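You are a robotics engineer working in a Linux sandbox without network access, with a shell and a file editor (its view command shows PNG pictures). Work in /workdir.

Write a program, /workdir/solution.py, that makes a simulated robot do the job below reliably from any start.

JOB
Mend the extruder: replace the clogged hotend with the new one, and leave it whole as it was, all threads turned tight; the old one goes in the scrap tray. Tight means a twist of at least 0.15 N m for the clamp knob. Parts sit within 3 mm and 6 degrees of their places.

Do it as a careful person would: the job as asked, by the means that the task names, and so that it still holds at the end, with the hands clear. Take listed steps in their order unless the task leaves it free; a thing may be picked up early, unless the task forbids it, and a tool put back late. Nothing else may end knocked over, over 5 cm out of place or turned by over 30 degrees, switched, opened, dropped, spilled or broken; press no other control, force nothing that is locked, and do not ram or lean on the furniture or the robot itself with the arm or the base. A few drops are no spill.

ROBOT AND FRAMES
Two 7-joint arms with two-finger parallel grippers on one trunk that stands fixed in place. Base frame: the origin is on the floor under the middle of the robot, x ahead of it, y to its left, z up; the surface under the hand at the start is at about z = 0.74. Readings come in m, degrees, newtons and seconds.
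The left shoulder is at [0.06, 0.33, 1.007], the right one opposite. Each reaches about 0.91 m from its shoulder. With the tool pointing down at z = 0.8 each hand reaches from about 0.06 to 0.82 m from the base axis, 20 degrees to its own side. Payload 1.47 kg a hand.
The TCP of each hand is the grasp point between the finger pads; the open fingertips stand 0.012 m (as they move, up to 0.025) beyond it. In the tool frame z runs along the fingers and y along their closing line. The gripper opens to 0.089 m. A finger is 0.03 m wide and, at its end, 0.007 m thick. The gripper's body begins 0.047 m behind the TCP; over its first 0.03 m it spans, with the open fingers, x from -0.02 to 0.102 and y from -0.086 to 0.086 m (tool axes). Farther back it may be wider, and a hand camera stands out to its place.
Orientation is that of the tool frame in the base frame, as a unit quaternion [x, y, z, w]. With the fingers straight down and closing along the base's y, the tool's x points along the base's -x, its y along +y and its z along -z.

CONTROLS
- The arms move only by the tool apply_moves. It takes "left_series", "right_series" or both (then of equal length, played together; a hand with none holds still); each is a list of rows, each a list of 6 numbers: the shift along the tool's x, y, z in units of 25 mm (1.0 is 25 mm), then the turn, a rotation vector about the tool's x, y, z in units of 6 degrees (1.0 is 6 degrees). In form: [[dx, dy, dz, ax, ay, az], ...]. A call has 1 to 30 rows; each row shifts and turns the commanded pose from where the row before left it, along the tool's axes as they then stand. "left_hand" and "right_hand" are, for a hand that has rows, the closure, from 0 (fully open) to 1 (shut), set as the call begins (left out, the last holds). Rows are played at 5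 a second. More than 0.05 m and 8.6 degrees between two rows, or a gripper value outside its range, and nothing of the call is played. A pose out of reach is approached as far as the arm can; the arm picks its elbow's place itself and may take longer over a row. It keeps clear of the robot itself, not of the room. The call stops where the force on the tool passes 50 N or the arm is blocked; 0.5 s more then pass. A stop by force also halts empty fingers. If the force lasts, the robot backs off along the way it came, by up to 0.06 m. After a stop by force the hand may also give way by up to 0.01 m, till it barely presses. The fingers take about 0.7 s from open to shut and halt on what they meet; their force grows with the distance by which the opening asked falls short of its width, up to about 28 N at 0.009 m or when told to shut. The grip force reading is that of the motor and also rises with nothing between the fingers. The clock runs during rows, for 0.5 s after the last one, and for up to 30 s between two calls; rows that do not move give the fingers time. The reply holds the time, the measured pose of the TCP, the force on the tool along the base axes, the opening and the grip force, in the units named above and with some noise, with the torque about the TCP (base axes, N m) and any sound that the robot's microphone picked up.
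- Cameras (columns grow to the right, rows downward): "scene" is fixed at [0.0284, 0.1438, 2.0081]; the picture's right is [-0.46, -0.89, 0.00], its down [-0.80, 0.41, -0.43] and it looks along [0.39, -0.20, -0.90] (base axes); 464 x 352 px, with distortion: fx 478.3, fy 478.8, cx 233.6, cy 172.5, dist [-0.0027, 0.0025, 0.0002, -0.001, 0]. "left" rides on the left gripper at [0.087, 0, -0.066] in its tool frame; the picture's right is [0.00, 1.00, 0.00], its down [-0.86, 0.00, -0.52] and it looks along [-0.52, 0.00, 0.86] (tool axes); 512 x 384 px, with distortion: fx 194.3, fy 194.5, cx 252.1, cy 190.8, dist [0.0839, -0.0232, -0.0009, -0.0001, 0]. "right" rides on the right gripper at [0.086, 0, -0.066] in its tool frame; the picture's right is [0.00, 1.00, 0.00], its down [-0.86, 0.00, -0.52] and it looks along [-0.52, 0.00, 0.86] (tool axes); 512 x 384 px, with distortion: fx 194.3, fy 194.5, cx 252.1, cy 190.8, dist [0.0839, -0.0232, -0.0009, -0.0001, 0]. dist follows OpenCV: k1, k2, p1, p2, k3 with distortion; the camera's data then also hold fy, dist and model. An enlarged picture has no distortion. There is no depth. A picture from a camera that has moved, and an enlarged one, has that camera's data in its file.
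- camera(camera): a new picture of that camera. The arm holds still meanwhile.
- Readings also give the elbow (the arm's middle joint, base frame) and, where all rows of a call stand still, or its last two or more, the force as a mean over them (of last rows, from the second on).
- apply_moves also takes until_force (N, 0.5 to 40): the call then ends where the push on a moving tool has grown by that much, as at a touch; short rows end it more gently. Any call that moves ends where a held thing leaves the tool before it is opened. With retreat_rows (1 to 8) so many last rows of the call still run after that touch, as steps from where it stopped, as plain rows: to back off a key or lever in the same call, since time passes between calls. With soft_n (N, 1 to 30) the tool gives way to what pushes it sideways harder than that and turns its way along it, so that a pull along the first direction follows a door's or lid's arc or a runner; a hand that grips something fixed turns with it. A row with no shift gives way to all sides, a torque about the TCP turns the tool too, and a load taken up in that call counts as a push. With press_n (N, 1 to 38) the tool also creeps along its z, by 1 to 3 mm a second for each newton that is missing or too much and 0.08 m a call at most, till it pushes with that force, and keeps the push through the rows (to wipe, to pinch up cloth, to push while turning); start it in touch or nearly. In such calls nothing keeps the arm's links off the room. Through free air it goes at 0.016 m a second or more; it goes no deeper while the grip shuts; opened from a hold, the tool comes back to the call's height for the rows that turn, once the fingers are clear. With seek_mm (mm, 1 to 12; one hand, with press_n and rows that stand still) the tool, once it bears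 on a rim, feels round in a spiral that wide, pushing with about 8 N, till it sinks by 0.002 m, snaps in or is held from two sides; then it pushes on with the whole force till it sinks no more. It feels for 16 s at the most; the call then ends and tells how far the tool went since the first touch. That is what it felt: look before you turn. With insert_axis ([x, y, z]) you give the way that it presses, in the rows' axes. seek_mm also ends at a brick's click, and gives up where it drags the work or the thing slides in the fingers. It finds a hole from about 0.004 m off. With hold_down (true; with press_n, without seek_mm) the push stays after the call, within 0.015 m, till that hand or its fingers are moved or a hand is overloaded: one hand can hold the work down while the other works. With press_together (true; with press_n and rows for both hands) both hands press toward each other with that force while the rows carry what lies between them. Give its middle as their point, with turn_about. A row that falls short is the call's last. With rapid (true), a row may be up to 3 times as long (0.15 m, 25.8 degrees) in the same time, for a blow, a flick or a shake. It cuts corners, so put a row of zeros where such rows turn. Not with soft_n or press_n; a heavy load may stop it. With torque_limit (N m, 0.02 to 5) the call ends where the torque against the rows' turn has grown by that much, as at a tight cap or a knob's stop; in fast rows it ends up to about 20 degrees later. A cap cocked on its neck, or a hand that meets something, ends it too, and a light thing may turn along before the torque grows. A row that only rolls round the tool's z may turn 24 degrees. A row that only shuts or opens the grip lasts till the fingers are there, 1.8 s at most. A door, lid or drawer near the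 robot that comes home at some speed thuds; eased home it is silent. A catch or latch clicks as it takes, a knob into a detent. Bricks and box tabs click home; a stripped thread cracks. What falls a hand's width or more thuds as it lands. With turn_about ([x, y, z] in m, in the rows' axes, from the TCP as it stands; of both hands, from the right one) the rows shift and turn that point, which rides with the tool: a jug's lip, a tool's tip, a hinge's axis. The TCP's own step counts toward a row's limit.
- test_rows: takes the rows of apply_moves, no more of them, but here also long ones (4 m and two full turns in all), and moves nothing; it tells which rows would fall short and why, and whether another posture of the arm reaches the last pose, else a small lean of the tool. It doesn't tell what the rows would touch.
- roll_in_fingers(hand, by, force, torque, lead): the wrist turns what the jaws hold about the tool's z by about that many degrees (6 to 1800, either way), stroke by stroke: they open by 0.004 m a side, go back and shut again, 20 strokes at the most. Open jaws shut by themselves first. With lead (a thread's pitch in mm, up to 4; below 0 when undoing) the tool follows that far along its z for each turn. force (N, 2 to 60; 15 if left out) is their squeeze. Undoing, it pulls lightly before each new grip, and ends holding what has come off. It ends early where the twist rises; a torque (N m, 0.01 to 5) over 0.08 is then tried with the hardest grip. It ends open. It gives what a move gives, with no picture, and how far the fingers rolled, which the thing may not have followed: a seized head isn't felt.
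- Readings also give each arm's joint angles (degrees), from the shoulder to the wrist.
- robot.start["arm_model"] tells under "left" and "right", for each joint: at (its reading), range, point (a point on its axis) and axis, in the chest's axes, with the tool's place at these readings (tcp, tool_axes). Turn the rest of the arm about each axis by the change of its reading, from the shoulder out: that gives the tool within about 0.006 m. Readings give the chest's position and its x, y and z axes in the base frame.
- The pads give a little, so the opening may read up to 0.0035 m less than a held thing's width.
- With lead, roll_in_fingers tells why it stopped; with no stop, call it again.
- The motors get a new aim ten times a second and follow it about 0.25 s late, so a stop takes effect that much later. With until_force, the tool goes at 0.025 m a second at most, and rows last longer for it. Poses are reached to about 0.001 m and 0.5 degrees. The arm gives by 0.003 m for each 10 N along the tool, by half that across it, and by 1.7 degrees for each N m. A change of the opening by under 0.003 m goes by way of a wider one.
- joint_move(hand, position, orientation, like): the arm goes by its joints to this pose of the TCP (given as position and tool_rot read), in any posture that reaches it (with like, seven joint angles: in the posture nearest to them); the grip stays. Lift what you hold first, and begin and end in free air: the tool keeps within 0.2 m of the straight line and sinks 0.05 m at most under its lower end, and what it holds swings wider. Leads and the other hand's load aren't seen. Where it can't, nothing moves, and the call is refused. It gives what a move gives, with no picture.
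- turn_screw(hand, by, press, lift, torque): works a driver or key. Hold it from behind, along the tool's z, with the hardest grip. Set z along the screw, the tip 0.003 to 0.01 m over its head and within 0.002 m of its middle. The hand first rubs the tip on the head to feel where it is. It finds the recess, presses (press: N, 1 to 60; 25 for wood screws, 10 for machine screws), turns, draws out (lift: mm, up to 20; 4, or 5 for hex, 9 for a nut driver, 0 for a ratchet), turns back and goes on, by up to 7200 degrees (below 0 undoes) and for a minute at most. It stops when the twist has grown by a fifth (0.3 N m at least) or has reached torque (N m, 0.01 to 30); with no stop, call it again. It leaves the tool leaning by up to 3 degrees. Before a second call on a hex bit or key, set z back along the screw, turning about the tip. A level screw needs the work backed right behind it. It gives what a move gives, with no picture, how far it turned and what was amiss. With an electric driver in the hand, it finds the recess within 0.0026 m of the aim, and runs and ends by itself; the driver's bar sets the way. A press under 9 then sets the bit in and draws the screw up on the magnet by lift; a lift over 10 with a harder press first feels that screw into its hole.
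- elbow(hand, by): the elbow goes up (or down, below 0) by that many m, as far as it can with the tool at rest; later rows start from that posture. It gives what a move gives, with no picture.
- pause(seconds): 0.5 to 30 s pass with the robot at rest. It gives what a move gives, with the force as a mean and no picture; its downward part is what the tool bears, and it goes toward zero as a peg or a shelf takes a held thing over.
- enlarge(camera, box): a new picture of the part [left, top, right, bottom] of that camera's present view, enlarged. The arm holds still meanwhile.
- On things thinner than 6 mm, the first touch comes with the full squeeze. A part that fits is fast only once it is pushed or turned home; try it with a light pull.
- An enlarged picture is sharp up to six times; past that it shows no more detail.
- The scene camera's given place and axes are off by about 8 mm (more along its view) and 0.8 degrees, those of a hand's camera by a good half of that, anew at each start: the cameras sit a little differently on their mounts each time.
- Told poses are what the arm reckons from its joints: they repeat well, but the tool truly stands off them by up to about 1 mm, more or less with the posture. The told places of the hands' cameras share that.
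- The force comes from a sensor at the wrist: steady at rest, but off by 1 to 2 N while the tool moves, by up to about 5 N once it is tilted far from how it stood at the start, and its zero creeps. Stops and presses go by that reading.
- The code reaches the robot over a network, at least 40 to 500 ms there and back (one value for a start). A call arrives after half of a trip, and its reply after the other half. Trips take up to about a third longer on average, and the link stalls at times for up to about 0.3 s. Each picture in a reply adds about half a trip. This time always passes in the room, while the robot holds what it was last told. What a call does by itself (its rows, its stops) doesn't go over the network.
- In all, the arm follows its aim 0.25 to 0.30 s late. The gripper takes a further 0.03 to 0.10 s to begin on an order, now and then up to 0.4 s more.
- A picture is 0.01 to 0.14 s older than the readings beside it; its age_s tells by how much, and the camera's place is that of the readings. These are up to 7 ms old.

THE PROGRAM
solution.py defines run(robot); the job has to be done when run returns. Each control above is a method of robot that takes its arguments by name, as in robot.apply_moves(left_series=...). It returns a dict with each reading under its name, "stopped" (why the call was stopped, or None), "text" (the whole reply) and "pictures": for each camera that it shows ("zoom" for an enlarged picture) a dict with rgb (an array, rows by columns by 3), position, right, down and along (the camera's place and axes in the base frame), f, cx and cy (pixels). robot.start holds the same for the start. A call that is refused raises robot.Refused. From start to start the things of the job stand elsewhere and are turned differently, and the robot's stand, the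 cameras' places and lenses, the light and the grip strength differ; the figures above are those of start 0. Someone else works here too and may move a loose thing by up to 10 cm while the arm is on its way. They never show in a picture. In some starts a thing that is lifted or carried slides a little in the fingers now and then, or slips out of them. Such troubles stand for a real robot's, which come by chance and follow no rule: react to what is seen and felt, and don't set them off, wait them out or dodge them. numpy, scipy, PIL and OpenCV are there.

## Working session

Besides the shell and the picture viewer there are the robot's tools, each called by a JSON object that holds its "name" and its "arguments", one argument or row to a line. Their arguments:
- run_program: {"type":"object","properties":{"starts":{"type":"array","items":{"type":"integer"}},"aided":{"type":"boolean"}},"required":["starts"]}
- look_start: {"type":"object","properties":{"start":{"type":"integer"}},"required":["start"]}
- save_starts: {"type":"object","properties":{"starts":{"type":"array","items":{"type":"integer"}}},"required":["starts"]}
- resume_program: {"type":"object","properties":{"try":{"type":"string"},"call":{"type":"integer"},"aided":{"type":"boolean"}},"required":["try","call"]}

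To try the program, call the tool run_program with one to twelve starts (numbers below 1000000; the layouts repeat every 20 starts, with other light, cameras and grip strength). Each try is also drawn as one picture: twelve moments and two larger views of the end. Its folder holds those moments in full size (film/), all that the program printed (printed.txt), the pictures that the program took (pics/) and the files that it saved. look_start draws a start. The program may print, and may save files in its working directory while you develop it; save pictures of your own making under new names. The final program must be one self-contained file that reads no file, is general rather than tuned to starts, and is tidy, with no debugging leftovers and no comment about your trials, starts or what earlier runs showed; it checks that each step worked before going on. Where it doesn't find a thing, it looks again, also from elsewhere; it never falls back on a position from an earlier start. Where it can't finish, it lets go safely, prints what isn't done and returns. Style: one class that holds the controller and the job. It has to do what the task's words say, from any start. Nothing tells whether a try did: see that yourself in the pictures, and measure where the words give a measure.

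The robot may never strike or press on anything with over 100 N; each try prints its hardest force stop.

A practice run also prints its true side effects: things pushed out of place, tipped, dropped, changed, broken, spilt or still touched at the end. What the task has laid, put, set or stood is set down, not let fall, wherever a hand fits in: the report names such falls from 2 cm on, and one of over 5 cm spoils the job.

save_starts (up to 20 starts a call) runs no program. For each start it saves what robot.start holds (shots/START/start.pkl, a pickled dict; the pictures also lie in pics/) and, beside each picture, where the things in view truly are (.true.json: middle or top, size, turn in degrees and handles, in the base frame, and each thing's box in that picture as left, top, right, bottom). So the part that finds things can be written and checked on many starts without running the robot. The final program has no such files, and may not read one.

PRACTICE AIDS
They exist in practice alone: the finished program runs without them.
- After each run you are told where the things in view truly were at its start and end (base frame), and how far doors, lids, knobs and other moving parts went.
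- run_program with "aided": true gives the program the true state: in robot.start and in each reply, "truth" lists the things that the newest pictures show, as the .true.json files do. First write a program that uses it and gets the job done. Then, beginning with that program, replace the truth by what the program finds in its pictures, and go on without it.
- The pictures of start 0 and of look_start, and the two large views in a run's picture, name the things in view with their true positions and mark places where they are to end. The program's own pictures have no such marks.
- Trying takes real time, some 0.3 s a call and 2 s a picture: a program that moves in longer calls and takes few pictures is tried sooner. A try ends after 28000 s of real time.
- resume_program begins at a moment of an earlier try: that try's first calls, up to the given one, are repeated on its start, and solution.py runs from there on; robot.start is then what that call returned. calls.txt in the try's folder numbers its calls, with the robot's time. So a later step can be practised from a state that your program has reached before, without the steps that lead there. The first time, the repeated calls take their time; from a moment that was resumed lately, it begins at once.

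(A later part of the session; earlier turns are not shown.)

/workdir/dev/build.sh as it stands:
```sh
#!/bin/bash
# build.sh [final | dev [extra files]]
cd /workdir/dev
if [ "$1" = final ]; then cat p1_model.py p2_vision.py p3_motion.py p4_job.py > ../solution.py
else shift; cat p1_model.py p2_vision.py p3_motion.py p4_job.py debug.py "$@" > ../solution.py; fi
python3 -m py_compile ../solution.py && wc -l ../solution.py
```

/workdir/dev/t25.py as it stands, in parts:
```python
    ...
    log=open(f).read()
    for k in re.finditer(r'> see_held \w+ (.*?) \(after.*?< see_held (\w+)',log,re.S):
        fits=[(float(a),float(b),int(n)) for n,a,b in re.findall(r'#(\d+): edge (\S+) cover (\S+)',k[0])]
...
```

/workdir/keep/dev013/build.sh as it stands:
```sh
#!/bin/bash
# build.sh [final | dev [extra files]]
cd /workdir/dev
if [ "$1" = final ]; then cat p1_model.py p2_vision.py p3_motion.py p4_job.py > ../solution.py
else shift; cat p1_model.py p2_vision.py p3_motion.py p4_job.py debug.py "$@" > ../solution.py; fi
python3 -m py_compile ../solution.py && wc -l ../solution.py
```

{"name": "run_program", "arguments": {
  "starts": [3,10],
  "aided": true
}}

```text
start 3: the program ran to its end; ended at 528 s after 199 calls; force stops 0; side effects: none; picture: runs/033_start3/film.png
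truly, at the start (base frame, m): extruder body middle [0.559, -0.193, 0.761], turned -153.0 degrees; new hotend middle [0.467, -0.035, 0.751], turned -97.0 degrees; hotend clamp middle [0.553, -0.182, 0.765], turned -153.0 degrees; fan shroud middle [0.544, -0.163, 0.766], turned -153.0 degrees; clamp knob middle [0.579, -0.168, 0.787], turned -153.0 degrees; clamp knob middle [0.528, -0.195, 0.787], turned -153.0 degrees; clogged hotend middle [0.541, -0.157, 0.759], turned -153.0 degrees; scrap top [0.44, 0.083, 0.744], turned -57.0 degrees; scrap tray middle [0.44, 0.083, 0.754], turned -57.0 degrees; plug-in relay middle [0.516, 0.325, 0.764], turned -90.0 degrees
truly, at the end (base frame, m): extruder body middle [0.568, -0.19, 0.761], turned -147.0 degrees; new hotend middle [0.438, -0.138, 0.751], turned -132.0 degrees; hotend clamp middle [0.516, -0.061, 0.746], turned -133.0 degrees; fan shroud middle [0.485, -0.32, 0.758], turned -163.0 degrees; clamp knob middle [0.605, -0.085, 0.751], turned -10.0 degrees; clamp knob middle [0.449, -0.225, 0.751], turned -21.0 degrees; clogged hotend middle [0.547, -0.156, 0.759], turned -148.0 degrees; scrap top [0.44, 0.083, 0.744], turned -57.0 degrees; scrap tray middle [0.44, 0.083, 0.754], turned -57.0 degrees; leaflet middle [0.82, -0.098, 0.873], turned -97.0 degrees; blade fuse middle [0.516, 0.415, 0.759], turned -90.0 degrees; blade fuse middle [0.516, 0.37, 0.759], turned -90.0 degrees; plug-in relay middle [0.516, 0.325, 0.764], turned -90.0 degrees; terminal plug middle [0.564, 0.396, 0.759], turned -90.0 degrees; parts stand middle [0.54, 0.37, 0.748], turned -90.0 degrees; terminal plug middle [0.564, 0.344, 0.759], turned -90.0 degrees
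new hotend laid 1.6 mm short
new hotend set aside again in 11 calls
new hotend laid 1.4 mm short
new hotend set aside again in 11 calls
clamp laid 8.6 mm short
clamp set aside again in 14 calls

start 10: the program ran to its end; ended at 487 s after 191 calls; force stops 0; side effects: none; picture: runs/033_start10/film.png
truly, at the start (base frame, m): extruder body middle [0.55, -0.281, 0.761], turned -99.0 degrees; new hotend middle [0.406, -0.17, 0.751], turned 48.0 degrees; hotend clamp middle [0.538, -0.279, 0.765], turned -99.0 degrees; fan shroud middle [0.516, -0.276, 0.766], turned -99.0 degrees; clamp knob middle [0.542, -0.25, 0.787], turned -99.0 degrees; clamp knob middle [0.533, -0.308, 0.787], turned -99.0 degrees; clogged hotend middle [0.511, -0.275, 0.759], turned -99.0 degrees; scrap top [0.572, -0.065, 0.744], turned 54.0 degrees; scrap tray middle [0.572, -0.065, 0.754], turned 54.0 degrees; plug-in relay middle [0.516, 0.175, 0.764], turned -90.0 degrees; blade fuse middle [0.516, 0.22, 0.759], turned -90.0 degrees; terminal plug middle [0.564, 0.194, 0.759], turned -90.0 degrees
truly, at the end (base frame, m): extruder body middle [0.552, -0.282, 0.761], turned -94.0 degrees; new hotend middle [0.413, -0.413, 0.751], turned -110.0 degrees; hotend clamp middle [0.42, -0.229, 0.746], turned -94.0 degrees; fan shroud middle [0.566, -0.43, 0.758], turned -110.0 degrees; clamp knob middle [0.494, -0.18, 0.751], turned 30.0 degrees; clamp knob middle [0.483, -0.373, 0.751], turned 32.0 degrees; clogged hotend middle [0.512, -0.278, 0.759], turned -94.0 degrees; scrap top [0.572, -0.065, 0.744], turned 54.0 degrees; scrap tray middle [0.572, -0.065, 0.754], turned 54.0 degrees; blade fuse middle [0.516, 0.265, 0.759], turned -90.0 degrees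; blade fuse middle [0.516, 0.22, 0.759], turned -90.0 degrees; stepper driver middle [0.518, 0.622, 0.756], turned -96.0 degrees; terminal plug middle [0.564, 0.246, 0.759], turned -90.0 degrees; plug-in relay middle [0.516, 0.175, 0.764], turned -90.0 degrees; leaflet middle [0.812, -0.108, 0.873], turned -102.0 degrees; parts stand middle [0.54, 0.22, 0.748], turned -90.0 degrees
new hotend laid 1.4 mm short
new hotend set aside again in 11 calls
new hotend laid 8.0 mm short
new hotend set aside again in 15 calls
clamp laid 7.0 mm short
clamp set aside again in 13 calls
```

```bash
cd /workdir && for r in runs/033_start3 runs/033_start10; do echo $r; awk '/laid/{f=1} f' $r/log.txt | grep -E 'laid|again|< lower|> pick|SLID|LOST' | awk '{printf "%s; ", substr($0,1,44)}'; echo; done; python3 - <<'E'
from PIL import Image
W=Image.new('RGB',(1024,384))
for i,r in enumerate(('3','10')): W.paste(Image.open(f'/workdir/runs/033_start{r}/under.png').convert('RGB'),(512*i,0))
W.save('/workdir/dev/tmp.png')
E
cd dev && ./build.sh final
```

```text
runs/033_start3

runs/033_start10

1397 ../solution.py
```

View /workdir/dev/tmp.png

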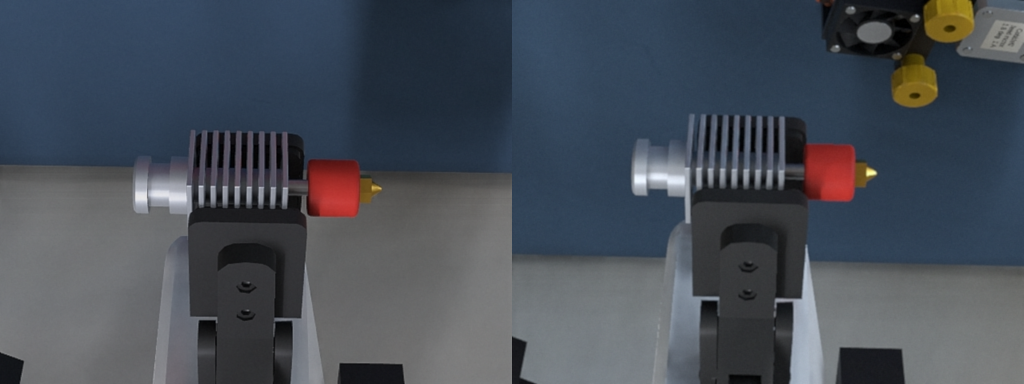

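```bash
cd /workdir && for r in runs/033_start3 runs/033_start10; do echo $r; grep -E '^> (pick|bring)|^< lower' $r/log.txt | tail -27 | sed -E 's/ \(after.*//; s/< lower (-?[0-9.]{1,6}).*/[\1]/; s/> //; s/ right//' | tr '\n' ' '; echo; done; awk 'length>120{print FNR": "length}' solution.py; diff keep/v031final.py solution.py; mkdir -p keep/dev034 && cp dev/p[1-4]_*.py keep/dev034/ && cp solution.py keep/v034final.py
```

```text
runs/033_start3
[7.2866] [-0.0005] bring clamp aside pick clamp [7.4608] [0.0007] pick new hotend [-0.0005] [0.0015] bring new hotend aside pick new hotend [0.0005] [-0.0002] pick new hotend [-0.0001] [0.0013] bring new hotend aside pick new hotend [-6.3624] [-0.0004] pick clamp [0.0012] [0.0086] bring clamp aside pick clamp [0.0020] [0.0026] 
runs/033_start10
[-0.0010] [-0.0005] bring clamp aside pick clamp [-4.9003] [0.0001] pick new hotend [3.6375] [0.0013] bring new hotend aside pick new hotend [0.0001] [-0.0003] pick new hotend [0.0003] [0.0080] bring new hotend aside pick new hotend [0.0003] [-0.0012] pick clamp [-0.0006] [0.0070] bring clamp aside pick clamp [0.0019] [0.0005] 
1089c1089,1090
<         if self.lower(hand, T, force=4) > 2 * MM:
---
>         short = self.lower(hand, T, force=4)
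>         if short > (2 if seated else 7) * MM:
1090a1092,1093
>         if short > 1.5 * MM and not seated:     # a finger stands on something low beside the part: grip above that
>             self.play(hand, [raised(self.tool(hand), 1.5 * MM)])
```

{"name": "run_program", "arguments": {
  "starts": [121,122,123,124,125,126,127,128,129,130,131,132]
}}

```text
start 121: the program ran to its end; ended at 715 s after 259 calls; force stops 0; side effects: none; picture: runs/034_start121/film.png
truly, at the start (base frame, m): extruder body middle [0.633, -0.284, 0.761], turned -160.0 degrees; new hotend middle [0.562, -0.152, 0.751], turned -151.0 degrees; hotend clamp middle [0.629, -0.272, 0.765], turned -160.0 degrees; fan shroud middle [0.622, -0.252, 0.766], turned -160.0 degrees; clamp knob middle [0.656, -0.262, 0.787], turned -160.0 degrees; clamp knob middle [0.602, -0.282, 0.787], turned -160.0 degrees; clogged hotend middle [0.62, -0.246, 0.759], turned -160.0 degrees; scrap top [0.575, 0.03, 0.744], turned -90.0 degrees; scrap tray middle [0.575, 0.03, 0.754], turned -90.0 degrees; plug-in relay middle [0.566, 0.175, 0.764], turned -90.0 degrees; blade fuse middle [0.566, 0.22, 0.759], turned -90.0 degrees; terminal plug middle [0.614, 0.194, 0.759], turned -90.0 degrees; parts stand middle [0.59, 0.22, 0.748], turned -90.0 degrees; blade fuse middle [0.566, 0.265, 0.759], turned -90.0 degrees; terminal plug middle [0.614, 0.246, 0.759], turned -90.0 degrees; thumb nut middle [0.711, 0.19, 0.751], turned 90.0 degrees
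truly, at the end (base frame, m): extruder body middle [0.634, -0.284, 0.761], turned -160.0 degrees; new hotend middle [0.621, -0.246, 0.759], turned -160.0 degrees; hotend clamp middle [0.63, -0.272, 0.765], turned -159.0 degrees; fan shroud middle [0.623, -0.252, 0.766], turned -160.0 degrees; clamp knob middle [0.657, -0.262, 0.787], turned 141.0 degrees; clamp knob middle [0.603, -0.282, 0.787], turned 135.0 degrees; clogged hotend middle [0.575, 0.036, 0.755], turned -152.0 degrees; scrap top [0.575, 0.03, 0.744], turned -90.0 degrees; leaflet middle [0.887, -0.151, 0.873], turned -84.0 degrees; scrap tray middle [0.575, 0.03, 0.754], turned -90.0 degrees; blade fuse middle [0.566, 0.265, 0.759], turned -90.0 degrees; blade fuse middle [0.566, 0.22, 0.759], turned -90.0 degrees; terminal plug middle [0.614, 0.246, 0.759], turned -90.0 degrees; plug-in relay middle [0.566, 0.175, 0.764], turned -90.0 degrees; parts stand middle [0.59, 0.22, 0.748], turned -90.0 degrees
The left knob bears a twist of 0.20 N m.
The right knob bears a twist of 0.22 N m.
The extruder is mended, and the old hotend lies in the scrap tray.

start 122: the program ran to its end; ended at 666 s after 277 calls; force stops 0; side effects: none; picture: runs/034_start122/film.png
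truly, at the start (base frame, m): extruder body middle [0.657, -0.17, 0.761], turned -97.0 degrees; new hotend middle [0.633, -0.023, 0.751], turned 54.0 degrees; hotend clamp middle [0.644, -0.169, 0.765], turned -97.0 degrees; fan shroud middle [0.623, -0.166, 0.766], turned -97.0 degrees; clamp knob middle [0.648, -0.14, 0.787], turned -97.0 degrees; clamp knob middle [0.641, -0.197, 0.787], turned -97.0 degrees; clogged hotend middle [0.617, -0.165, 0.759], turned -97.0 degrees; scrap top [0.575, 0.13, 0.744], turned -90.0 degrees; scrap tray middle [0.575, 0.13, 0.754], turned -90.0 degrees; plug-in relay middle [0.566, 0.275, 0.764], turned -90.0 degrees; blade fuse middle [0.566, 0.32, 0.759], turned -90.0 degrees; terminal plug middle [0.614, 0.294, 0.759], turned -90.0 degrees; parts stand middle [0.59, 0.32, 0.748], turned -90.0 degrees; blade fuse middle [0.566, 0.365, 0.759], turned -90.0 degrees; terminal plug middle [0.614, 0.346, 0.759], turned -90.0 degrees; thumb nut middle [0.711, 0.29, 0.751], turned 90.0 degrees
truly, at the end (base frame, m): extruder body middle [0.657, -0.17, 0.761], turned -97.0 degrees; new hotend middle [0.617, -0.165, 0.759], turned -98.0 degrees; hotend clamp middle [0.644, -0.169, 0.765], turned -98.0 degrees; fan shroud middle [0.623, -0.165, 0.766], turned -96.0 degrees; clamp knob middle [0.648, -0.14, 0.787], turned 144.0 degrees; clamp knob middle [0.641, -0.197, 0.787], turned 59.0 degrees; clogged hotend middle [0.576, 0.138, 0.755], turned -153.0 degrees; scrap top [0.575, 0.13, 0.744], turned -90.0 degrees; leaflet middle [0.877, -0.053, 0.873], turned -77.0 degrees; scrap tray middle [0.575, 0.13, 0.754], turned -90.0 degrees; blade fuse middle [0.566, 0.365, 0.759], turned -90.0 degrees; blade fuse middle [0.566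, 0.32, 0.759], turned -90.0 degrees; plug-in relay middle [0.566, 0.275, 0.764], turned -90.0 degrees; terminal plug middle [0.614, 0.346, 0.759], turned -90.0 degrees; parts stand middle [0.59, 0.32, 0.748], turned -90.0 degrees; terminal plug middle [0.614, 0.294, 0.759], turned -90.0 degrees
The left knob bears a twist of 0.21 N m.
The right knob bears a twist of 0.20 N m.
The extruder is mended, and the old hotend lies in the scrap tray.

start 123: the program ran to its end; ended at 598 s after 277 calls; force stops 0; side effects: none; picture: runs/034_start123/film.png
truly, at the start (base frame, m): extruder body middle [0.559, -0.193, 0.761], turned -153.0 degrees; new hotend middle [0.467, -0.035, 0.751], turned -97.0 degrees; hotend clamp middle [0.553, -0.182, 0.765], turned -153.0 degrees; fan shroud middle [0.543, -0.163, 0.766], turned -153.0 degrees; clamp knob middle [0.579, -0.169, 0.787], turned -153.0 degrees; clamp knob middle [0.528, -0.195, 0.787], turned -153.0 degrees; clogged hotend middle [0.541, -0.158, 0.759], turned -153.0 degrees; scrap top [0.44, 0.083, 0.744], turned -57.0 degrees; scrap tray middle [0.44, 0.083, 0.754], turned -57.0 degrees; plug-in relay middle [0.516, 0.325, 0.764], turned -90.0 degrees; terminal plug middle [0.564, 0.344, 0.759], turned -90.0 degrees; blade fuse middle [0.516, 0.37, 0.759], turned -90.0 degrees; parts stand middle [0.54, 0.37, 0.748], turned -90.0 degrees; terminal plug middle [0.564, 0.396, 0.759], turned -90.0 degrees; blade fuse middle [0.516, 0.415, 0.759], turned -90.0 degrees; thumb nut middle [0.661, 0.34, 0.751], turned 90.0 degrees
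truly, at the end (base frame, m): extruder body middle [0.559, -0.193, 0.761], turned -153.0 degrees; new hotend middle [0.541, -0.157, 0.759], turned -154.0 degrees; hotend clamp middle [0.553, -0.182, 0.765], turned -153.0 degrees; fan shroud middle [0.543, -0.163, 0.766], turned -152.0 degrees; clamp knob middle [0.579, -0.169, 0.787], turned 119.0 degrees; clamp knob middle [0.527, -0.195, 0.787], turned 175.0 degrees; clogged hotend middle [0.444, 0.083, 0.755], turned -116.0 degrees; scrap top [0.44, 0.083, 0.744], turned -57.0 degrees; leaflet middle [0.82, -0.099, 0.873], turned -97.0 degrees; scrap tray middle [0.44, 0.083, 0.754], turned -57.0 degrees; blade fuse middle [0.516, 0.415, 0.759], turned -90.0 degrees; blade fuse middle [0.516, 0.37, 0.759], turned -90.0 degrees; plug-in relay middle [0.516, 0.325, 0.764], turned -90.0 degrees; terminal plug middle [0.564, 0.396, 0.759], turned -90.0 degrees; parts stand middle [0.54, 0.37, 0.748], turned -90.0 degrees; terminal plug middle [0.564, 0.344, 0.759], turned -90.0 degrees
The shroud has slid in the fingers.
The left knob bears a twist of 0.21 N m.
The right knob bears a twist of 0.20 N m.
The extruder is mended, and the old hotend lies in the scrap tray.

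start 124: the program ran to its end; ended at 661 s after 265 calls; force stops 0; side effects: none; picture: runs/034_start124/film.png
truly, at the start (base frame, m): extruder body middle [0.628, -0.088, 0.761], turned -19.0 degrees; new hotend middle [0.415, -0.01, 0.751], turned 65.0 degrees; hotend clamp middle [0.624, -0.1, 0.765], turned -19.0 degrees; fan shroud middle [0.617, -0.12, 0.766], turned -19.0 degrees; clamp knob middle [0.596, -0.09, 0.787], turned -19.0 degrees; clamp knob middle [0.651, -0.109, 0.787], turned -19.0 degrees; clogged hotend middle [0.615, -0.125, 0.759], turned -19.0 degrees; scrap top [0.525, 0.18, 0.744], turned -90.0 degrees; scrap tray middle [0.525, 0.18, 0.754], turned -90.0 degrees; plug-in relay middle [0.516, 0.325, 0.764], turned -90.0 degrees; terminal plug middle [0.564, 0.344, 0.759], turned -90.0 degrees; blade fuse middle [0.516, 0.37, 0.759], turned -90.0 degrees; parts stand middle [0.54, 0.37, 0.748], turned -90.0 degrees; blade fuse middle [0.516, 0.415, 0.759], turned -90.0 degrees; terminal plug middle [0.564, 0.396, 0.759], turned -90.0 degrees; thumb nut middle [0.661, 0.34, 0.751], turned 90.0 degrees
truly, at the end (base frame, m): extruder body middle [0.627, -0.088, 0.761], turned -19.0 degrees; new hotend middle [0.614, -0.125, 0.759], turned -19.0 degrees; hotend clamp middle [0.623, -0.099, 0.765], turned -18.0 degrees; fan shroud middle [0.617, -0.119, 0.766], turned -19.0 degrees; clamp knob middle [0.596, -0.09, 0.787], turned 153.0 degrees; clamp knob middle [0.651, -0.109, 0.787], turned -93.0 degrees; clogged hotend middle [0.53, 0.179, 0.755], turned 63.0 degrees; scrap top [0.525, 0.18, 0.744], turned -90.0 degrees; leaflet middle [0.861, -0.064, 0.873], turned -90.0 degrees; blade fuse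 middle [0.516, 0.415, 0.759], turned -90.0 degrees; blade fuse middle [0.516, 0.37, 0.759], turned -90.0 degrees; plug-in relay middle [0.516, 0.325, 0.764], turned -90.0 degrees; scrap tray middle [0.525, 0.18, 0.754], turned -90.0 degrees; terminal plug middle [0.564, 0.396, 0.759], turned -90.0 degrees; parts stand middle [0.54, 0.37, 0.748], turned -90.0 degrees; terminal plug middle [0.564, 0.344, 0.759], turned -90.0 degrees
The left knob is not where it was expected.
The left knob bears a twist of 0.21 N m.
The right knob bears a twist of 0.21 N m.
The extruder is mended, and the old hotend lies in the scrap tray.

start 125: the program ran to its end; ended at 601 s after 272 calls; force stops 0; side effects: none; picture: runs/034_start125/film.png
truly, at the start (base frame, m): extruder body middle [0.532, -0.161, 0.761], turned -127.0 degrees; new hotend middle [0.576, 0.057, 0.751], turned -29.0 degrees; hotend clamp middle [0.522, -0.154, 0.765], turned -127.0 degrees; fan shroud middle [0.504, -0.141, 0.766], turned -127.0 degrees; clamp knob middle [0.539, -0.131, 0.787], turned -127.0 degrees; clamp knob middle [0.504, -0.177, 0.787], turned -127.0 degrees; clogged hotend middle [0.5, -0.137, 0.759], turned -127.0 degrees; scrap top [0.525, 0.18, 0.744], turned -90.0 degrees; scrap tray middle [0.525, 0.18, 0.754], turned -90.0 degrees; leaflet middle [0.821, -0.118, 0.873], turned -103.0 degrees; plug-in relay middle [0.516, 0.325, 0.764], turned -90.0 degrees
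truly, at the end (base frame, m): extruder body middle [0.531, -0.162, 0.761], turned -128.0 degrees; new hotend middle [0.499, -0.137, 0.759], turned -128.0 degrees; hotend clamp middle [0.521, -0.154, 0.765], turned -127.0 degrees; fan shroud middle [0.504, -0.141, 0.766], turned -127.0 degrees; clamp knob middle [0.539, -0.131, 0.787], turned 145.0 degrees; clamp knob middle [0.503, -0.177, 0.787], turned 160.0 degrees; clogged hotend middle [0.523, 0.184, 0.755], turned -152.0 degrees; scrap top [0.525, 0.18, 0.744], turned -90.0 degrees; leaflet middle [0.821, -0.118, 0.873], turned -103.0 degrees; blade fuse middle [0.516, 0.415, 0.759], turned -90.0 degrees; blade fuse middle [0.516, 0.37, 0.759], turned -90.0 degrees; plug-in relay middle [0.516, 0.325, 0.764], turned -90.0 degrees; scrap tray middle [0.525, 0.18, 0.754], turned -90.0 degrees; terminal plug middle [0.564, 0.396, 0.759], turned -90.0 degrees; parts stand middle [0.54, 0.37, 0.748], turned -90.0 degrees; terminal plug middle [0.564, 0.344, 0.759], turned -90.0 degrees
The left knob bears a twist of 0.21 N m.
The right knob bears a twist of 0.21 N m.
The extruder is mended, and the old hotend lies in the scrap tray.

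start 126: the program ran to its end; ended at 725 s after 270 calls; force stops 0; side effects: none; picture: runs/034_start126/film.png
truly, at the start (base frame, m): extruder body middle [0.469, -0.126, 0.761], turned -93.0 degrees; new hotend middle [0.48, 0.108, 0.751], turned 91.0 degrees; hotend clamp middle [0.457, -0.125, 0.765], turned -93.0 degrees; fan shroud middle [0.435, -0.124, 0.766], turned -93.0 degrees; clamp knob middle [0.458, -0.096, 0.787], turned -93.0 degrees; clamp knob middle [0.456, -0.154, 0.787], turned -93.0 degrees; clogged hotend middle [0.43, -0.124, 0.759], turned -93.0 degrees; scrap top [0.607, 0.03, 0.744], turned 91.0 degrees; plug-in relay middle [0.516, 0.325, 0.764], turned -90.0 degrees; scrap tray middle [0.607, 0.03, 0.754], turned 91.0 degrees; terminal plug middle [0.564, 0.344, 0.759], turned -90.0 degrees; blade fuse middle [0.516, 0.37, 0.759], turned -90.0 degrees; parts stand middle [0.54, 0.37, 0.748], turned -90.0 degrees; terminal plug middle [0.564, 0.396, 0.759], turned -90.0 degrees; blade fuse middle [0.516, 0.415, 0.759], turned -90.0 degrees; thumb nut middle [0.661, 0.34, 0.751], turned 90.0 degrees
truly, at the end (base frame, m): extruder body middle [0.47, -0.125, 0.761], turned -94.0 degrees; new hotend middle [0.43, -0.122, 0.759], turned -94.0 degrees; hotend clamp middle [0.458, -0.125, 0.765], turned -93.0 degrees; fan shroud middle [0.436, -0.124, 0.766], turned -92.0 degrees; clamp knob middle [0.459, -0.095, 0.787], turned 127.0 degrees; clamp knob middle [0.455, -0.153, 0.787], turned -125.0 degrees; clogged hotend middle [0.607, 0.024, 0.755], turned -84.0 degrees; scrap top [0.607, 0.03, 0.744], turned 91.0 degrees; scrap tray middle [0.607, 0.03, 0.754], turned 91.0 degrees; blade fuse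 middle [0.516, 0.415, 0.759], turned -90.0 degrees; blade fuse middle [0.516, 0.37, 0.759], turned -90.0 degrees; plug-in relay middle [0.516, 0.325, 0.764], turned -90.0 degrees; terminal plug middle [0.564, 0.396, 0.759], turned -90.0 degrees; parts stand middle [0.54, 0.37, 0.748], turned -90.0 degrees; terminal plug middle [0.564, 0.344, 0.759], turned -90.0 degrees; leaflet middle [0.812, -0.075, 0.873], turned -94.0 degrees
The left knob bears a twist of 0.20 N m.
The right knob bears a twist of 0.22 N m.
The extruder is mended, and the old hotend lies in the scrap tray.

start 127: the program ran to its end; ended at 649 s after 291 calls; force stops 0; side effects: none; picture: runs/034_start127/film.png
truly, at the start (base frame, m): extruder body middle [0.623, -0.154, 0.761], turned -27.0 degrees; new hotend middle [0.666, 0.0, 0.751], turned 166.0 degrees; hotend clamp middle [0.618, -0.166, 0.765], turned -27.0 degrees; fan shroud middle [0.608, -0.185, 0.766], turned -27.0 degrees; clamp knob middle [0.592, -0.153, 0.787], turned -27.0 degrees; clamp knob middle [0.644, -0.179, 0.787], turned -27.0 degrees; clogged hotend middle [0.605, -0.19, 0.759], turned -27.0 degrees; scrap top [0.575, 0.18, 0.744], turned -90.0 degrees; scrap tray middle [0.575, 0.18, 0.754], turned -90.0 degrees; plug-in relay middle [0.566, 0.325, 0.764], turned -90.0 degrees
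truly, at the end (base frame, m): extruder body middle [0.622, -0.154, 0.761], turned -27.0 degrees; new hotend middle [0.604, -0.189, 0.759], turned -27.0 degrees; hotend clamp middle [0.617, -0.165, 0.765], turned -27.0 degrees; fan shroud middle [0.607, -0.184, 0.766], turned -27.0 degrees; clamp knob middle [0.59, -0.152, 0.787], turned 137.0 degrees; clamp knob middle [0.642, -0.178, 0.787], turned -63.0 degrees; clogged hotend middle [0.573, 0.177, 0.755], turned -23.0 degrees; scrap top [0.575, 0.18, 0.744], turned -90.0 degrees; leaflet middle [0.811, -0.038, 0.873], turned -90.0 degrees; blade fuse middle [0.566, 0.415, 0.759], turned -90.0 degrees; blade fuse middle [0.566, 0.37, 0.759], turned -90.0 degrees; plug-in relay middle [0.566, 0.325, 0.764], turned -90.0 degrees; terminal plug middle [0.614, 0.396, 0.759], turned -90.0 degrees; parts stand middle [0.59, 0.37, 0.748], turned -90.0 degrees; terminal plug middle [0.614, 0.344, 0.759], turned -90.0 degrees; scrap tray middle [0.575, 0.18, 0.754], turned -90.0 degrees
The left knob bears a twist of 0.20 N m.
The right knob bears a twist of 0.20 N m.
The extruder is mended, and the old hotend lies in the scrap tray.

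start 128: the program ran to its end; ended at 711 s after 287 calls; force stops 0; side effects: none; picture: runs/034_start128/film.png
truly, at the start (base frame, m): extruder body middle [0.684, -0.086, 0.761], turned -109.0 degrees; new hotend middle [0.555, -0.057, 0.751], turned 130.0 degrees; hotend clamp middle [0.672, -0.082, 0.765], turned -109.0 degrees; fan shroud middle [0.652, -0.075, 0.766], turned -109.0 degrees; clamp knob middle [0.682, -0.054, 0.787], turned -109.0 degrees; clamp knob middle [0.663, -0.109, 0.787], turned -109.0 degrees; clogged hotend middle [0.647, -0.073, 0.759], turned -109.0 degrees; scrap top [0.622, 0.107, 0.744], turned 131.0 degrees; plug-in relay middle [0.566, 0.275, 0.764], turned -90.0 degrees; blade fuse middle [0.566, 0.32, 0.759], turned -90.0 degrees; terminal plug middle [0.614, 0.294, 0.759], turned -90.0 degrees; blade fuse middle [0.566, 0.365, 0.759], turned -90.0 degrees; scrap tray middle [0.622, 0.107, 0.754], turned 131.0 degrees; parts stand middle [0.59, 0.32, 0.748], turned -90.0 degrees; terminal plug middle [0.614, 0.346, 0.759], turned -90.0 degrees; thumb nut middle [0.711, 0.29, 0.751], turned 90.0 degrees
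truly, at the end (base frame, m): extruder body middle [0.684, -0.085, 0.761], turned -108.0 degrees; new hotend middle [0.646, -0.073, 0.759], turned -108.0 degrees; hotend clamp middle [0.672, -0.082, 0.765], turned -109.0 degrees; fan shroud middle [0.652, -0.075, 0.766], turned -109.0 degrees; clamp knob middle [0.681, -0.054, 0.787], turned 149.0 degrees; clamp knob middle [0.663, -0.109, 0.787], turned -175.0 degrees; clogged hotend middle [0.617, 0.106, 0.755], turned -76.0 degrees; scrap top [0.622, 0.107, 0.744], turned 131.0 degrees; scrap tray middle [0.622, 0.107, 0.754], turned 131.0 degrees; leaflet middle [0.883, -0.066, 0.873], turned -83.0 degrees; blade fuse middle [0.566, 0.365, 0.759], turned -90.0 degrees; blade fuse middle [0.566, 0.32, 0.759], turned -90.0 degrees; plug-in relay middle [0.566, 0.275, 0.764], turned -90.0 degrees; terminal plug middle [0.614, 0.294, 0.759], turned -90.0 degrees; thumb nut middle [0.711, 0.29, 0.751], turned 90.0 degrees; terminal plug middle [0.614, 0.346, 0.759], turned -90.0 degrees
The left knob bears a twist of 0.22 N m.
The right knob bears a twist of 0.20 N m.
The extruder is mended, and the old hotend lies in the scrap tray.

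start 129: the program ran to its end; ended at 741 s after 292 calls; force stops 0; side effects: none; picture: runs/034_start129/film.png
truly, at the start (base frame, m): extruder body middle [0.719, -0.132, 0.761], turned -89.0 degrees; new hotend middle [0.661, 0.019, 0.751], turned 148.0 degrees; hotend clamp middle [0.707, -0.133, 0.765], turned -89.0 degrees; fan shroud middle [0.685, -0.133, 0.766], turned -89.0 degrees; clamp knob middle [0.706, -0.104, 0.787], turned -89.0 degrees; clamp knob middle [0.707, -0.162, 0.787], turned -89.0 degrees; clogged hotend middle [0.679, -0.133, 0.759], turned -89.0 degrees; scrap top [0.675, 0.18, 0.744], turned -90.0 degrees; scrap tray middle [0.675, 0.18, 0.754], turned -90.0 degrees; plug-in relay middle [0.666, 0.325, 0.764], turned -90.0 degrees; blade fuse middle [0.666, 0.37, 0.759], turned -90.0 degrees; terminal plug middle [0.714, 0.344, 0.759], turned -90.0 degrees; blade fuse middle [0.666, 0.415, 0.759], turned -90.0 degrees; parts stand middle [0.69, 0.37, 0.748], turned -90.0 degrees
truly, at the end (base frame, m): extruder body middle [0.719, -0.133, 0.761], turned -89.0 degrees; new hotend middle [0.679, -0.133, 0.759], turned -89.0 degrees; hotend clamp middle [0.707, -0.133, 0.765], turned -89.0 degrees; fan shroud middle [0.686, -0.133, 0.766], turned -89.0 degrees; clamp knob middle [0.706, -0.104, 0.787], turned 133.0 degrees; clamp knob middle [0.707, -0.162, 0.787], turned -164.0 degrees; clogged hotend middle [0.672, 0.177, 0.755], turned -41.0 degrees; scrap top [0.675, 0.18, 0.744], turned -90.0 degrees; leaflet middle [0.958, 0.035, 0.873], turned -73.0 degrees; scrap tray middle [0.675, 0.18, 0.754], turned -90.0 degrees; plug-in relay middle [0.666, 0.325, 0.764], turned -90.0 degrees
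The left knob bears a twist of 0.22 N m.
The right knob bears a twist of 0.20 N m.
The extruder is mended, and the old hotend lies in the scrap tray.

start 130: the program ran to its end; ended at 620 s after 258 calls; force stops 0; side effects: none; picture: runs/034_start130/film.png
truly, at the start (base frame, m): extruder body middle [0.55, -0.281, 0.761], turned -99.0 degrees; new hotend middle [0.406, -0.17, 0.751], turned 48.0 degrees; hotend clamp middle [0.538, -0.279, 0.765], turned -99.0 degrees; fan shroud middle [0.516, -0.276, 0.766], turned -99.0 degrees; clamp knob middle [0.542, -0.25, 0.787], turned -99.0 degrees; clamp knob middle [0.533, -0.308, 0.787], turned -99.0 degrees; clogged hotend middle [0.511, -0.275, 0.759], turned -99.0 degrees; scrap top [0.572, -0.065, 0.744], turned 54.0 degrees; plug-in relay middle [0.516, 0.175, 0.764], turned -90.0 degrees; scrap tray middle [0.572, -0.065, 0.754], turned 54.0 degrees; terminal plug middle [0.564, 0.194, 0.759], turned -90.0 degrees; blade fuse middle [0.516, 0.22, 0.759], turned -90.0 degrees; parts stand middle [0.54, 0.22, 0.748], turned -90.0 degrees; terminal plug middle [0.564, 0.246, 0.759], turned -90.0 degrees; blade fuse middle [0.516, 0.265, 0.759], turned -90.0 degrees; thumb nut middle [0.661, 0.19, 0.751], turned 90.0 degrees
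truly, at the end (base frame, m): extruder body middle [0.55, -0.281, 0.761], turned -99.0 degrees; new hotend middle [0.511, -0.275, 0.759], turned -99.0 degrees; hotend clamp middle [0.538, -0.278, 0.765], turned -99.0 degrees; fan shroud middle [0.516, -0.275, 0.766], turned -99.0 degrees; clamp knob middle [0.542, -0.25, 0.787], turned 132.0 degrees; clamp knob middle [0.533, -0.307, 0.787], turned 121.0 degrees; clogged hotend middle [0.576, -0.07, 0.755], turned -79.0 degrees; scrap top [0.572, -0.065, 0.744], turned 54.0 degrees; scrap tray middle [0.572, -0.065, 0.754], turned 54.0 degrees; leaflet middle [0.812, -0.108, 0.873], turned -102.0 degrees; blade fuse middle [0.516, 0.265, 0.759], turned -90.0 degrees; blade fuse middle [0.516, 0.22, 0.759], turned -90.0 degrees; terminal plug middle [0.564, 0.246, 0.759], turned -90.0 degrees; plug-in relay middle [0.516, 0.175, 0.764], turned -90.0 degrees; parts stand middle [0.54, 0.22, 0.748], turned -90.0 degrees; terminal plug middle [0.564, 0.194, 0.759], turned -90.0 degrees
The left knob bears a twist of 0.21 N m.
The right knob bears a twist of 0.20 N m.
The extruder is mended, and the old hotend lies in the scrap tray.

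start 131: the program ran to its end; ended at 603 s after 268 calls; force stops 0; side effects: none; picture: runs/034_start131/film.png
truly, at the start (base frame, m): extruder body middle [0.593, -0.252, 0.761], turned -7.0 degrees; new hotend middle [0.688, -0.23, 0.751], turned 89.0 degrees; hotend clamp middle [0.591, -0.265, 0.765], turned -7.0 degrees; fan shroud middle [0.589, -0.286, 0.766], turned -7.0 degrees; clamp knob middle [0.563, -0.261, 0.787], turned -7.0 degrees; clamp knob middle [0.62, -0.268, 0.787], turned -7.0 degrees; clogged hotend middle [0.588, -0.292, 0.759], turned -7.0 degrees; scrap top [0.606, -0.014, 0.744], turned 125.0 degrees; scrap tray middle [0.606, -0.014, 0.754], turned 125.0 degrees; plug-in relay middle [0.566, 0.175, 0.764], turned -90.0 degrees; blade fuse middle [0.566, 0.22, 0.759], turned -90.0 degrees; terminal plug middle [0.614, 0.194, 0.759], turned -90.0 degrees; parts stand middle [0.59, 0.22, 0.748], turned -90.0 degrees; blade fuse middle [0.566, 0.265, 0.759], turned -90.0 degrees; terminal plug middle [0.614, 0.246, 0.759], turned -90.0 degrees; thumb nut middle [0.711, 0.19, 0.751], turned 90.0 degrees
truly, at the end (base frame, m): extruder body middle [0.593, -0.252, 0.761], turned -7.0 degrees; new hotend middle [0.588, -0.292, 0.759], turned -7.0 degrees; hotend clamp middle [0.592, -0.265, 0.765], turned -7.0 degrees; fan shroud middle [0.589, -0.285, 0.766], turned -7.0 degrees; clamp knob middle [0.563, -0.261, 0.787], turned 138.0 degrees; clamp knob middle [0.621, -0.268, 0.787], turned -53.0 degrees; clogged hotend middle [0.609, -0.018, 0.755], turned 28.0 degrees; scrap top [0.606, -0.014, 0.744], turned 125.0 degrees; leaflet middle [0.881, -0.286, 0.873], turned -80.0 degrees; scrap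 tray middle [0.606, -0.014, 0.754], turned 125.0 degrees; blade fuse middle [0.566, 0.265, 0.759], turned -90.0 degrees; blade fuse middle [0.566, 0.22, 0.759], turned -90.0 degrees; terminal plug middle [0.614, 0.246, 0.759], turned -90.0 degrees; plug-in relay middle [0.566, 0.175, 0.764], turned -90.0 degrees; parts stand middle [0.59, 0.22, 0.748], turned -90.0 degrees
The shroud is not where it was expected.
The left knob bears a twist of 0.21 N m.
The right knob bears a twist of 0.20 N m.
The extruder is mended, and the old hotend lies in the scrap tray.

start 132: the program ran to its end; ended at 623 s after 279 calls; force stops 0; side effects: none; picture: runs/034_start132/film.png
truly, at the start (base frame, m): extruder body middle [0.651, -0.197, 0.761], turned -73.0 degrees; new hotend middle [0.522, -0.132, 0.751], turned 174.0 degrees; hotend clamp middle [0.639, -0.201, 0.765], turned -73.0 degrees; fan shroud middle [0.619, -0.208, 0.766], turned -73.0 degrees; clamp knob middle [0.631, -0.173, 0.787], turned -73.0 degrees; clamp knob middle [0.648, -0.229, 0.787], turned -73.0 degrees; clogged hotend middle [0.613, -0.209, 0.759], turned -73.0 degrees; scrap top [0.625, 0.08, 0.744], turned -90.0 degrees; scrap tray middle [0.625, 0.08, 0.754], turned -90.0 degrees; plug-in relay middle [0.616, 0.225, 0.764], turned -90.0 degrees; blade fuse middle [0.616, 0.27, 0.759], turned -90.0 degrees; terminal plug middle [0.664, 0.244, 0.759], turned -90.0 degrees; parts stand middle [0.64, 0.27, 0.748], turned -90.0 degrees; blade fuse middle [0.616, 0.315, 0.759], turned -90.0 degrees; terminal plug middle [0.664, 0.296, 0.759], turned -90.0 degrees; thumb nut middle [0.761, 0.24, 0.751], turned 90.0 degrees
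truly, at the end (base frame, m): extruder body middle [0.652, -0.197, 0.761], turned -72.0 degrees; new hotend middle [0.614, -0.209, 0.759], turned -73.0 degrees; hotend clamp middle [0.64, -0.201, 0.765], turned -72.0 degrees; fan shroud middle [0.62, -0.207, 0.766], turned -73.0 degrees; clamp knob middle [0.631, -0.173, 0.787], turned 133.0 degrees; clamp knob middle [0.648, -0.229, 0.787], turned -169.0 degrees; clogged hotend middle [0.624, 0.083, 0.755], turned -143.0 degrees; scrap top [0.625, 0.08, 0.744], turned -90.0 degrees; scrap tray middle [0.625, 0.08, 0.754], turned -90.0 degrees; leaflet middle [0.963, -0.064, 0.873], turned -89.0 degrees; blade fuse middle [0.616, 0.315, 0.759], turned -90.0 degrees; blade fuse middle [0.616, 0.27, 0.759], turned -90.0 degrees; plug-in relay middle [0.616, 0.225, 0.764], turned -90.0 degrees; terminal plug middle [0.664, 0.296, 0.759], turned -90.0 degrees; parts stand middle [0.64, 0.27, 0.748], turned -90.0 degrees
The new hotend is not where it was expected.
The new hotend has slipped out of the fingers.
The left knob bears a twist of 0.20 N m.
The right knob bears a twist of 0.21 N m.
The extruder is mended, and the old hotend lies in the scrap tray.
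```

```bash
cd /workdir && cmp solution.py keep/v034final.py && echo same && wc -l solution.py && ls && ls -d */ | head -50
```

```text
same
1397 solution.py
__pycache__
dev
keep
pics
runs
shots
solution.py
start0
truth20.txt
__pycache__/
dev/
keep/
pics/
runs/
shots/
start0/
```

```bash
cd /workdir && find . -maxdepth 3 -path '*034*' | head -60
```

```text
./runs/034_start125
./runs/034_start125/film
./runs/034_start125/calls.txt
./runs/034_start125/solution.py
./runs/034_start125/printed.txt
./runs/034_start125/pics
./runs/034_start125/film.png
./runs/034_start127
./runs/034_start127/film
./runs/034_start127/calls.txt
./runs/034_start127/solution.py
./runs/034_start127/printed.txt
./runs/034_start127/pics
./runs/034_start127/film.png
./runs/034_start126
./runs/034_start126/film
./runs/034_start126/calls.txt
./runs/034_start126/solution.py
./runs/034_start126/printed.txt
./runs/034_start126/pics
./runs/034_start126/film.png
./runs/012_start35/state034.pkl
./runs/012_start35/v034r.pkl
./runs/034_start129
./runs/034_start129/film
./runs/034_start129/calls.txt
./runs/034_start129/solution.py
./runs/034_start129/printed.txt
./runs/034_start129/pics
./runs/034_start129/film.png
./runs/034_start128
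./runs/034_start128/film
./runs/034_start128/calls.txt
./runs/034_start128/solution.py
./runs/034_start128/printed.txt
./runs/034_start128/pics
./runs/034_start128/film.png
./runs/034_start122
./runs/034_start122/film
./runs/034_start122/calls.txt
./runs/034_start122/solution.py
./runs/034_start122/printed.txt
./runs/034_start122/pics
./runs/034_start122/film.png
./runs/008_start1/v034r.pkl
./runs/034_start130
./runs/034_start130/film
./runs/034_start130/calls.txt
./runs/034_start130/solution.py
./runs/034_start130/printed.txt
./runs/034_start130/pics
./runs/034_start130/film.png
./runs/034_start131
./runs/034_start131/film
./runs/034_start131/calls.txt
./runs/034_start131/solution.py
./runs/034_start131/printed.txt
./runs/034_start131/pics
./runs/034_start131/film.png
./runs/012_start38/o034.jpg
```

```bash
cd /workdir; for s in 123 124 131 132; do echo "== $s"; cat runs/034_start$s/printed.txt; done
```

```text
== 123
The shroud has slid in the fingers.
The left knob bears a twist of 0.21 N m.
The right knob bears a twist of 0.20 N m.
The extruder is mended, and the old hotend lies in the scrap tray.
== 124
The left knob is not where it was expected.
The left knob bears a twist of 0.21 N m.
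The right knob bears a twist of 0.21 N m.
The extruder is mended, and the old hotend lies in the scrap tray.
== 131
The shroud is not where it was expected.
The left knob bears a twist of 0.21 N m.
The right knob bears a twist of 0.20 N m.
The extruder is mended, and the old hotend lies in the scrap tray.
== 132
The new hotend is not where it was expected.
The new hotend has slipped out of the fingers.
The left knob bears a twist of 0.20 N m.
The right knob bears a twist of 0.21 N m.
The extruder is mended, and the old hotend lies in the scrap tray.
```

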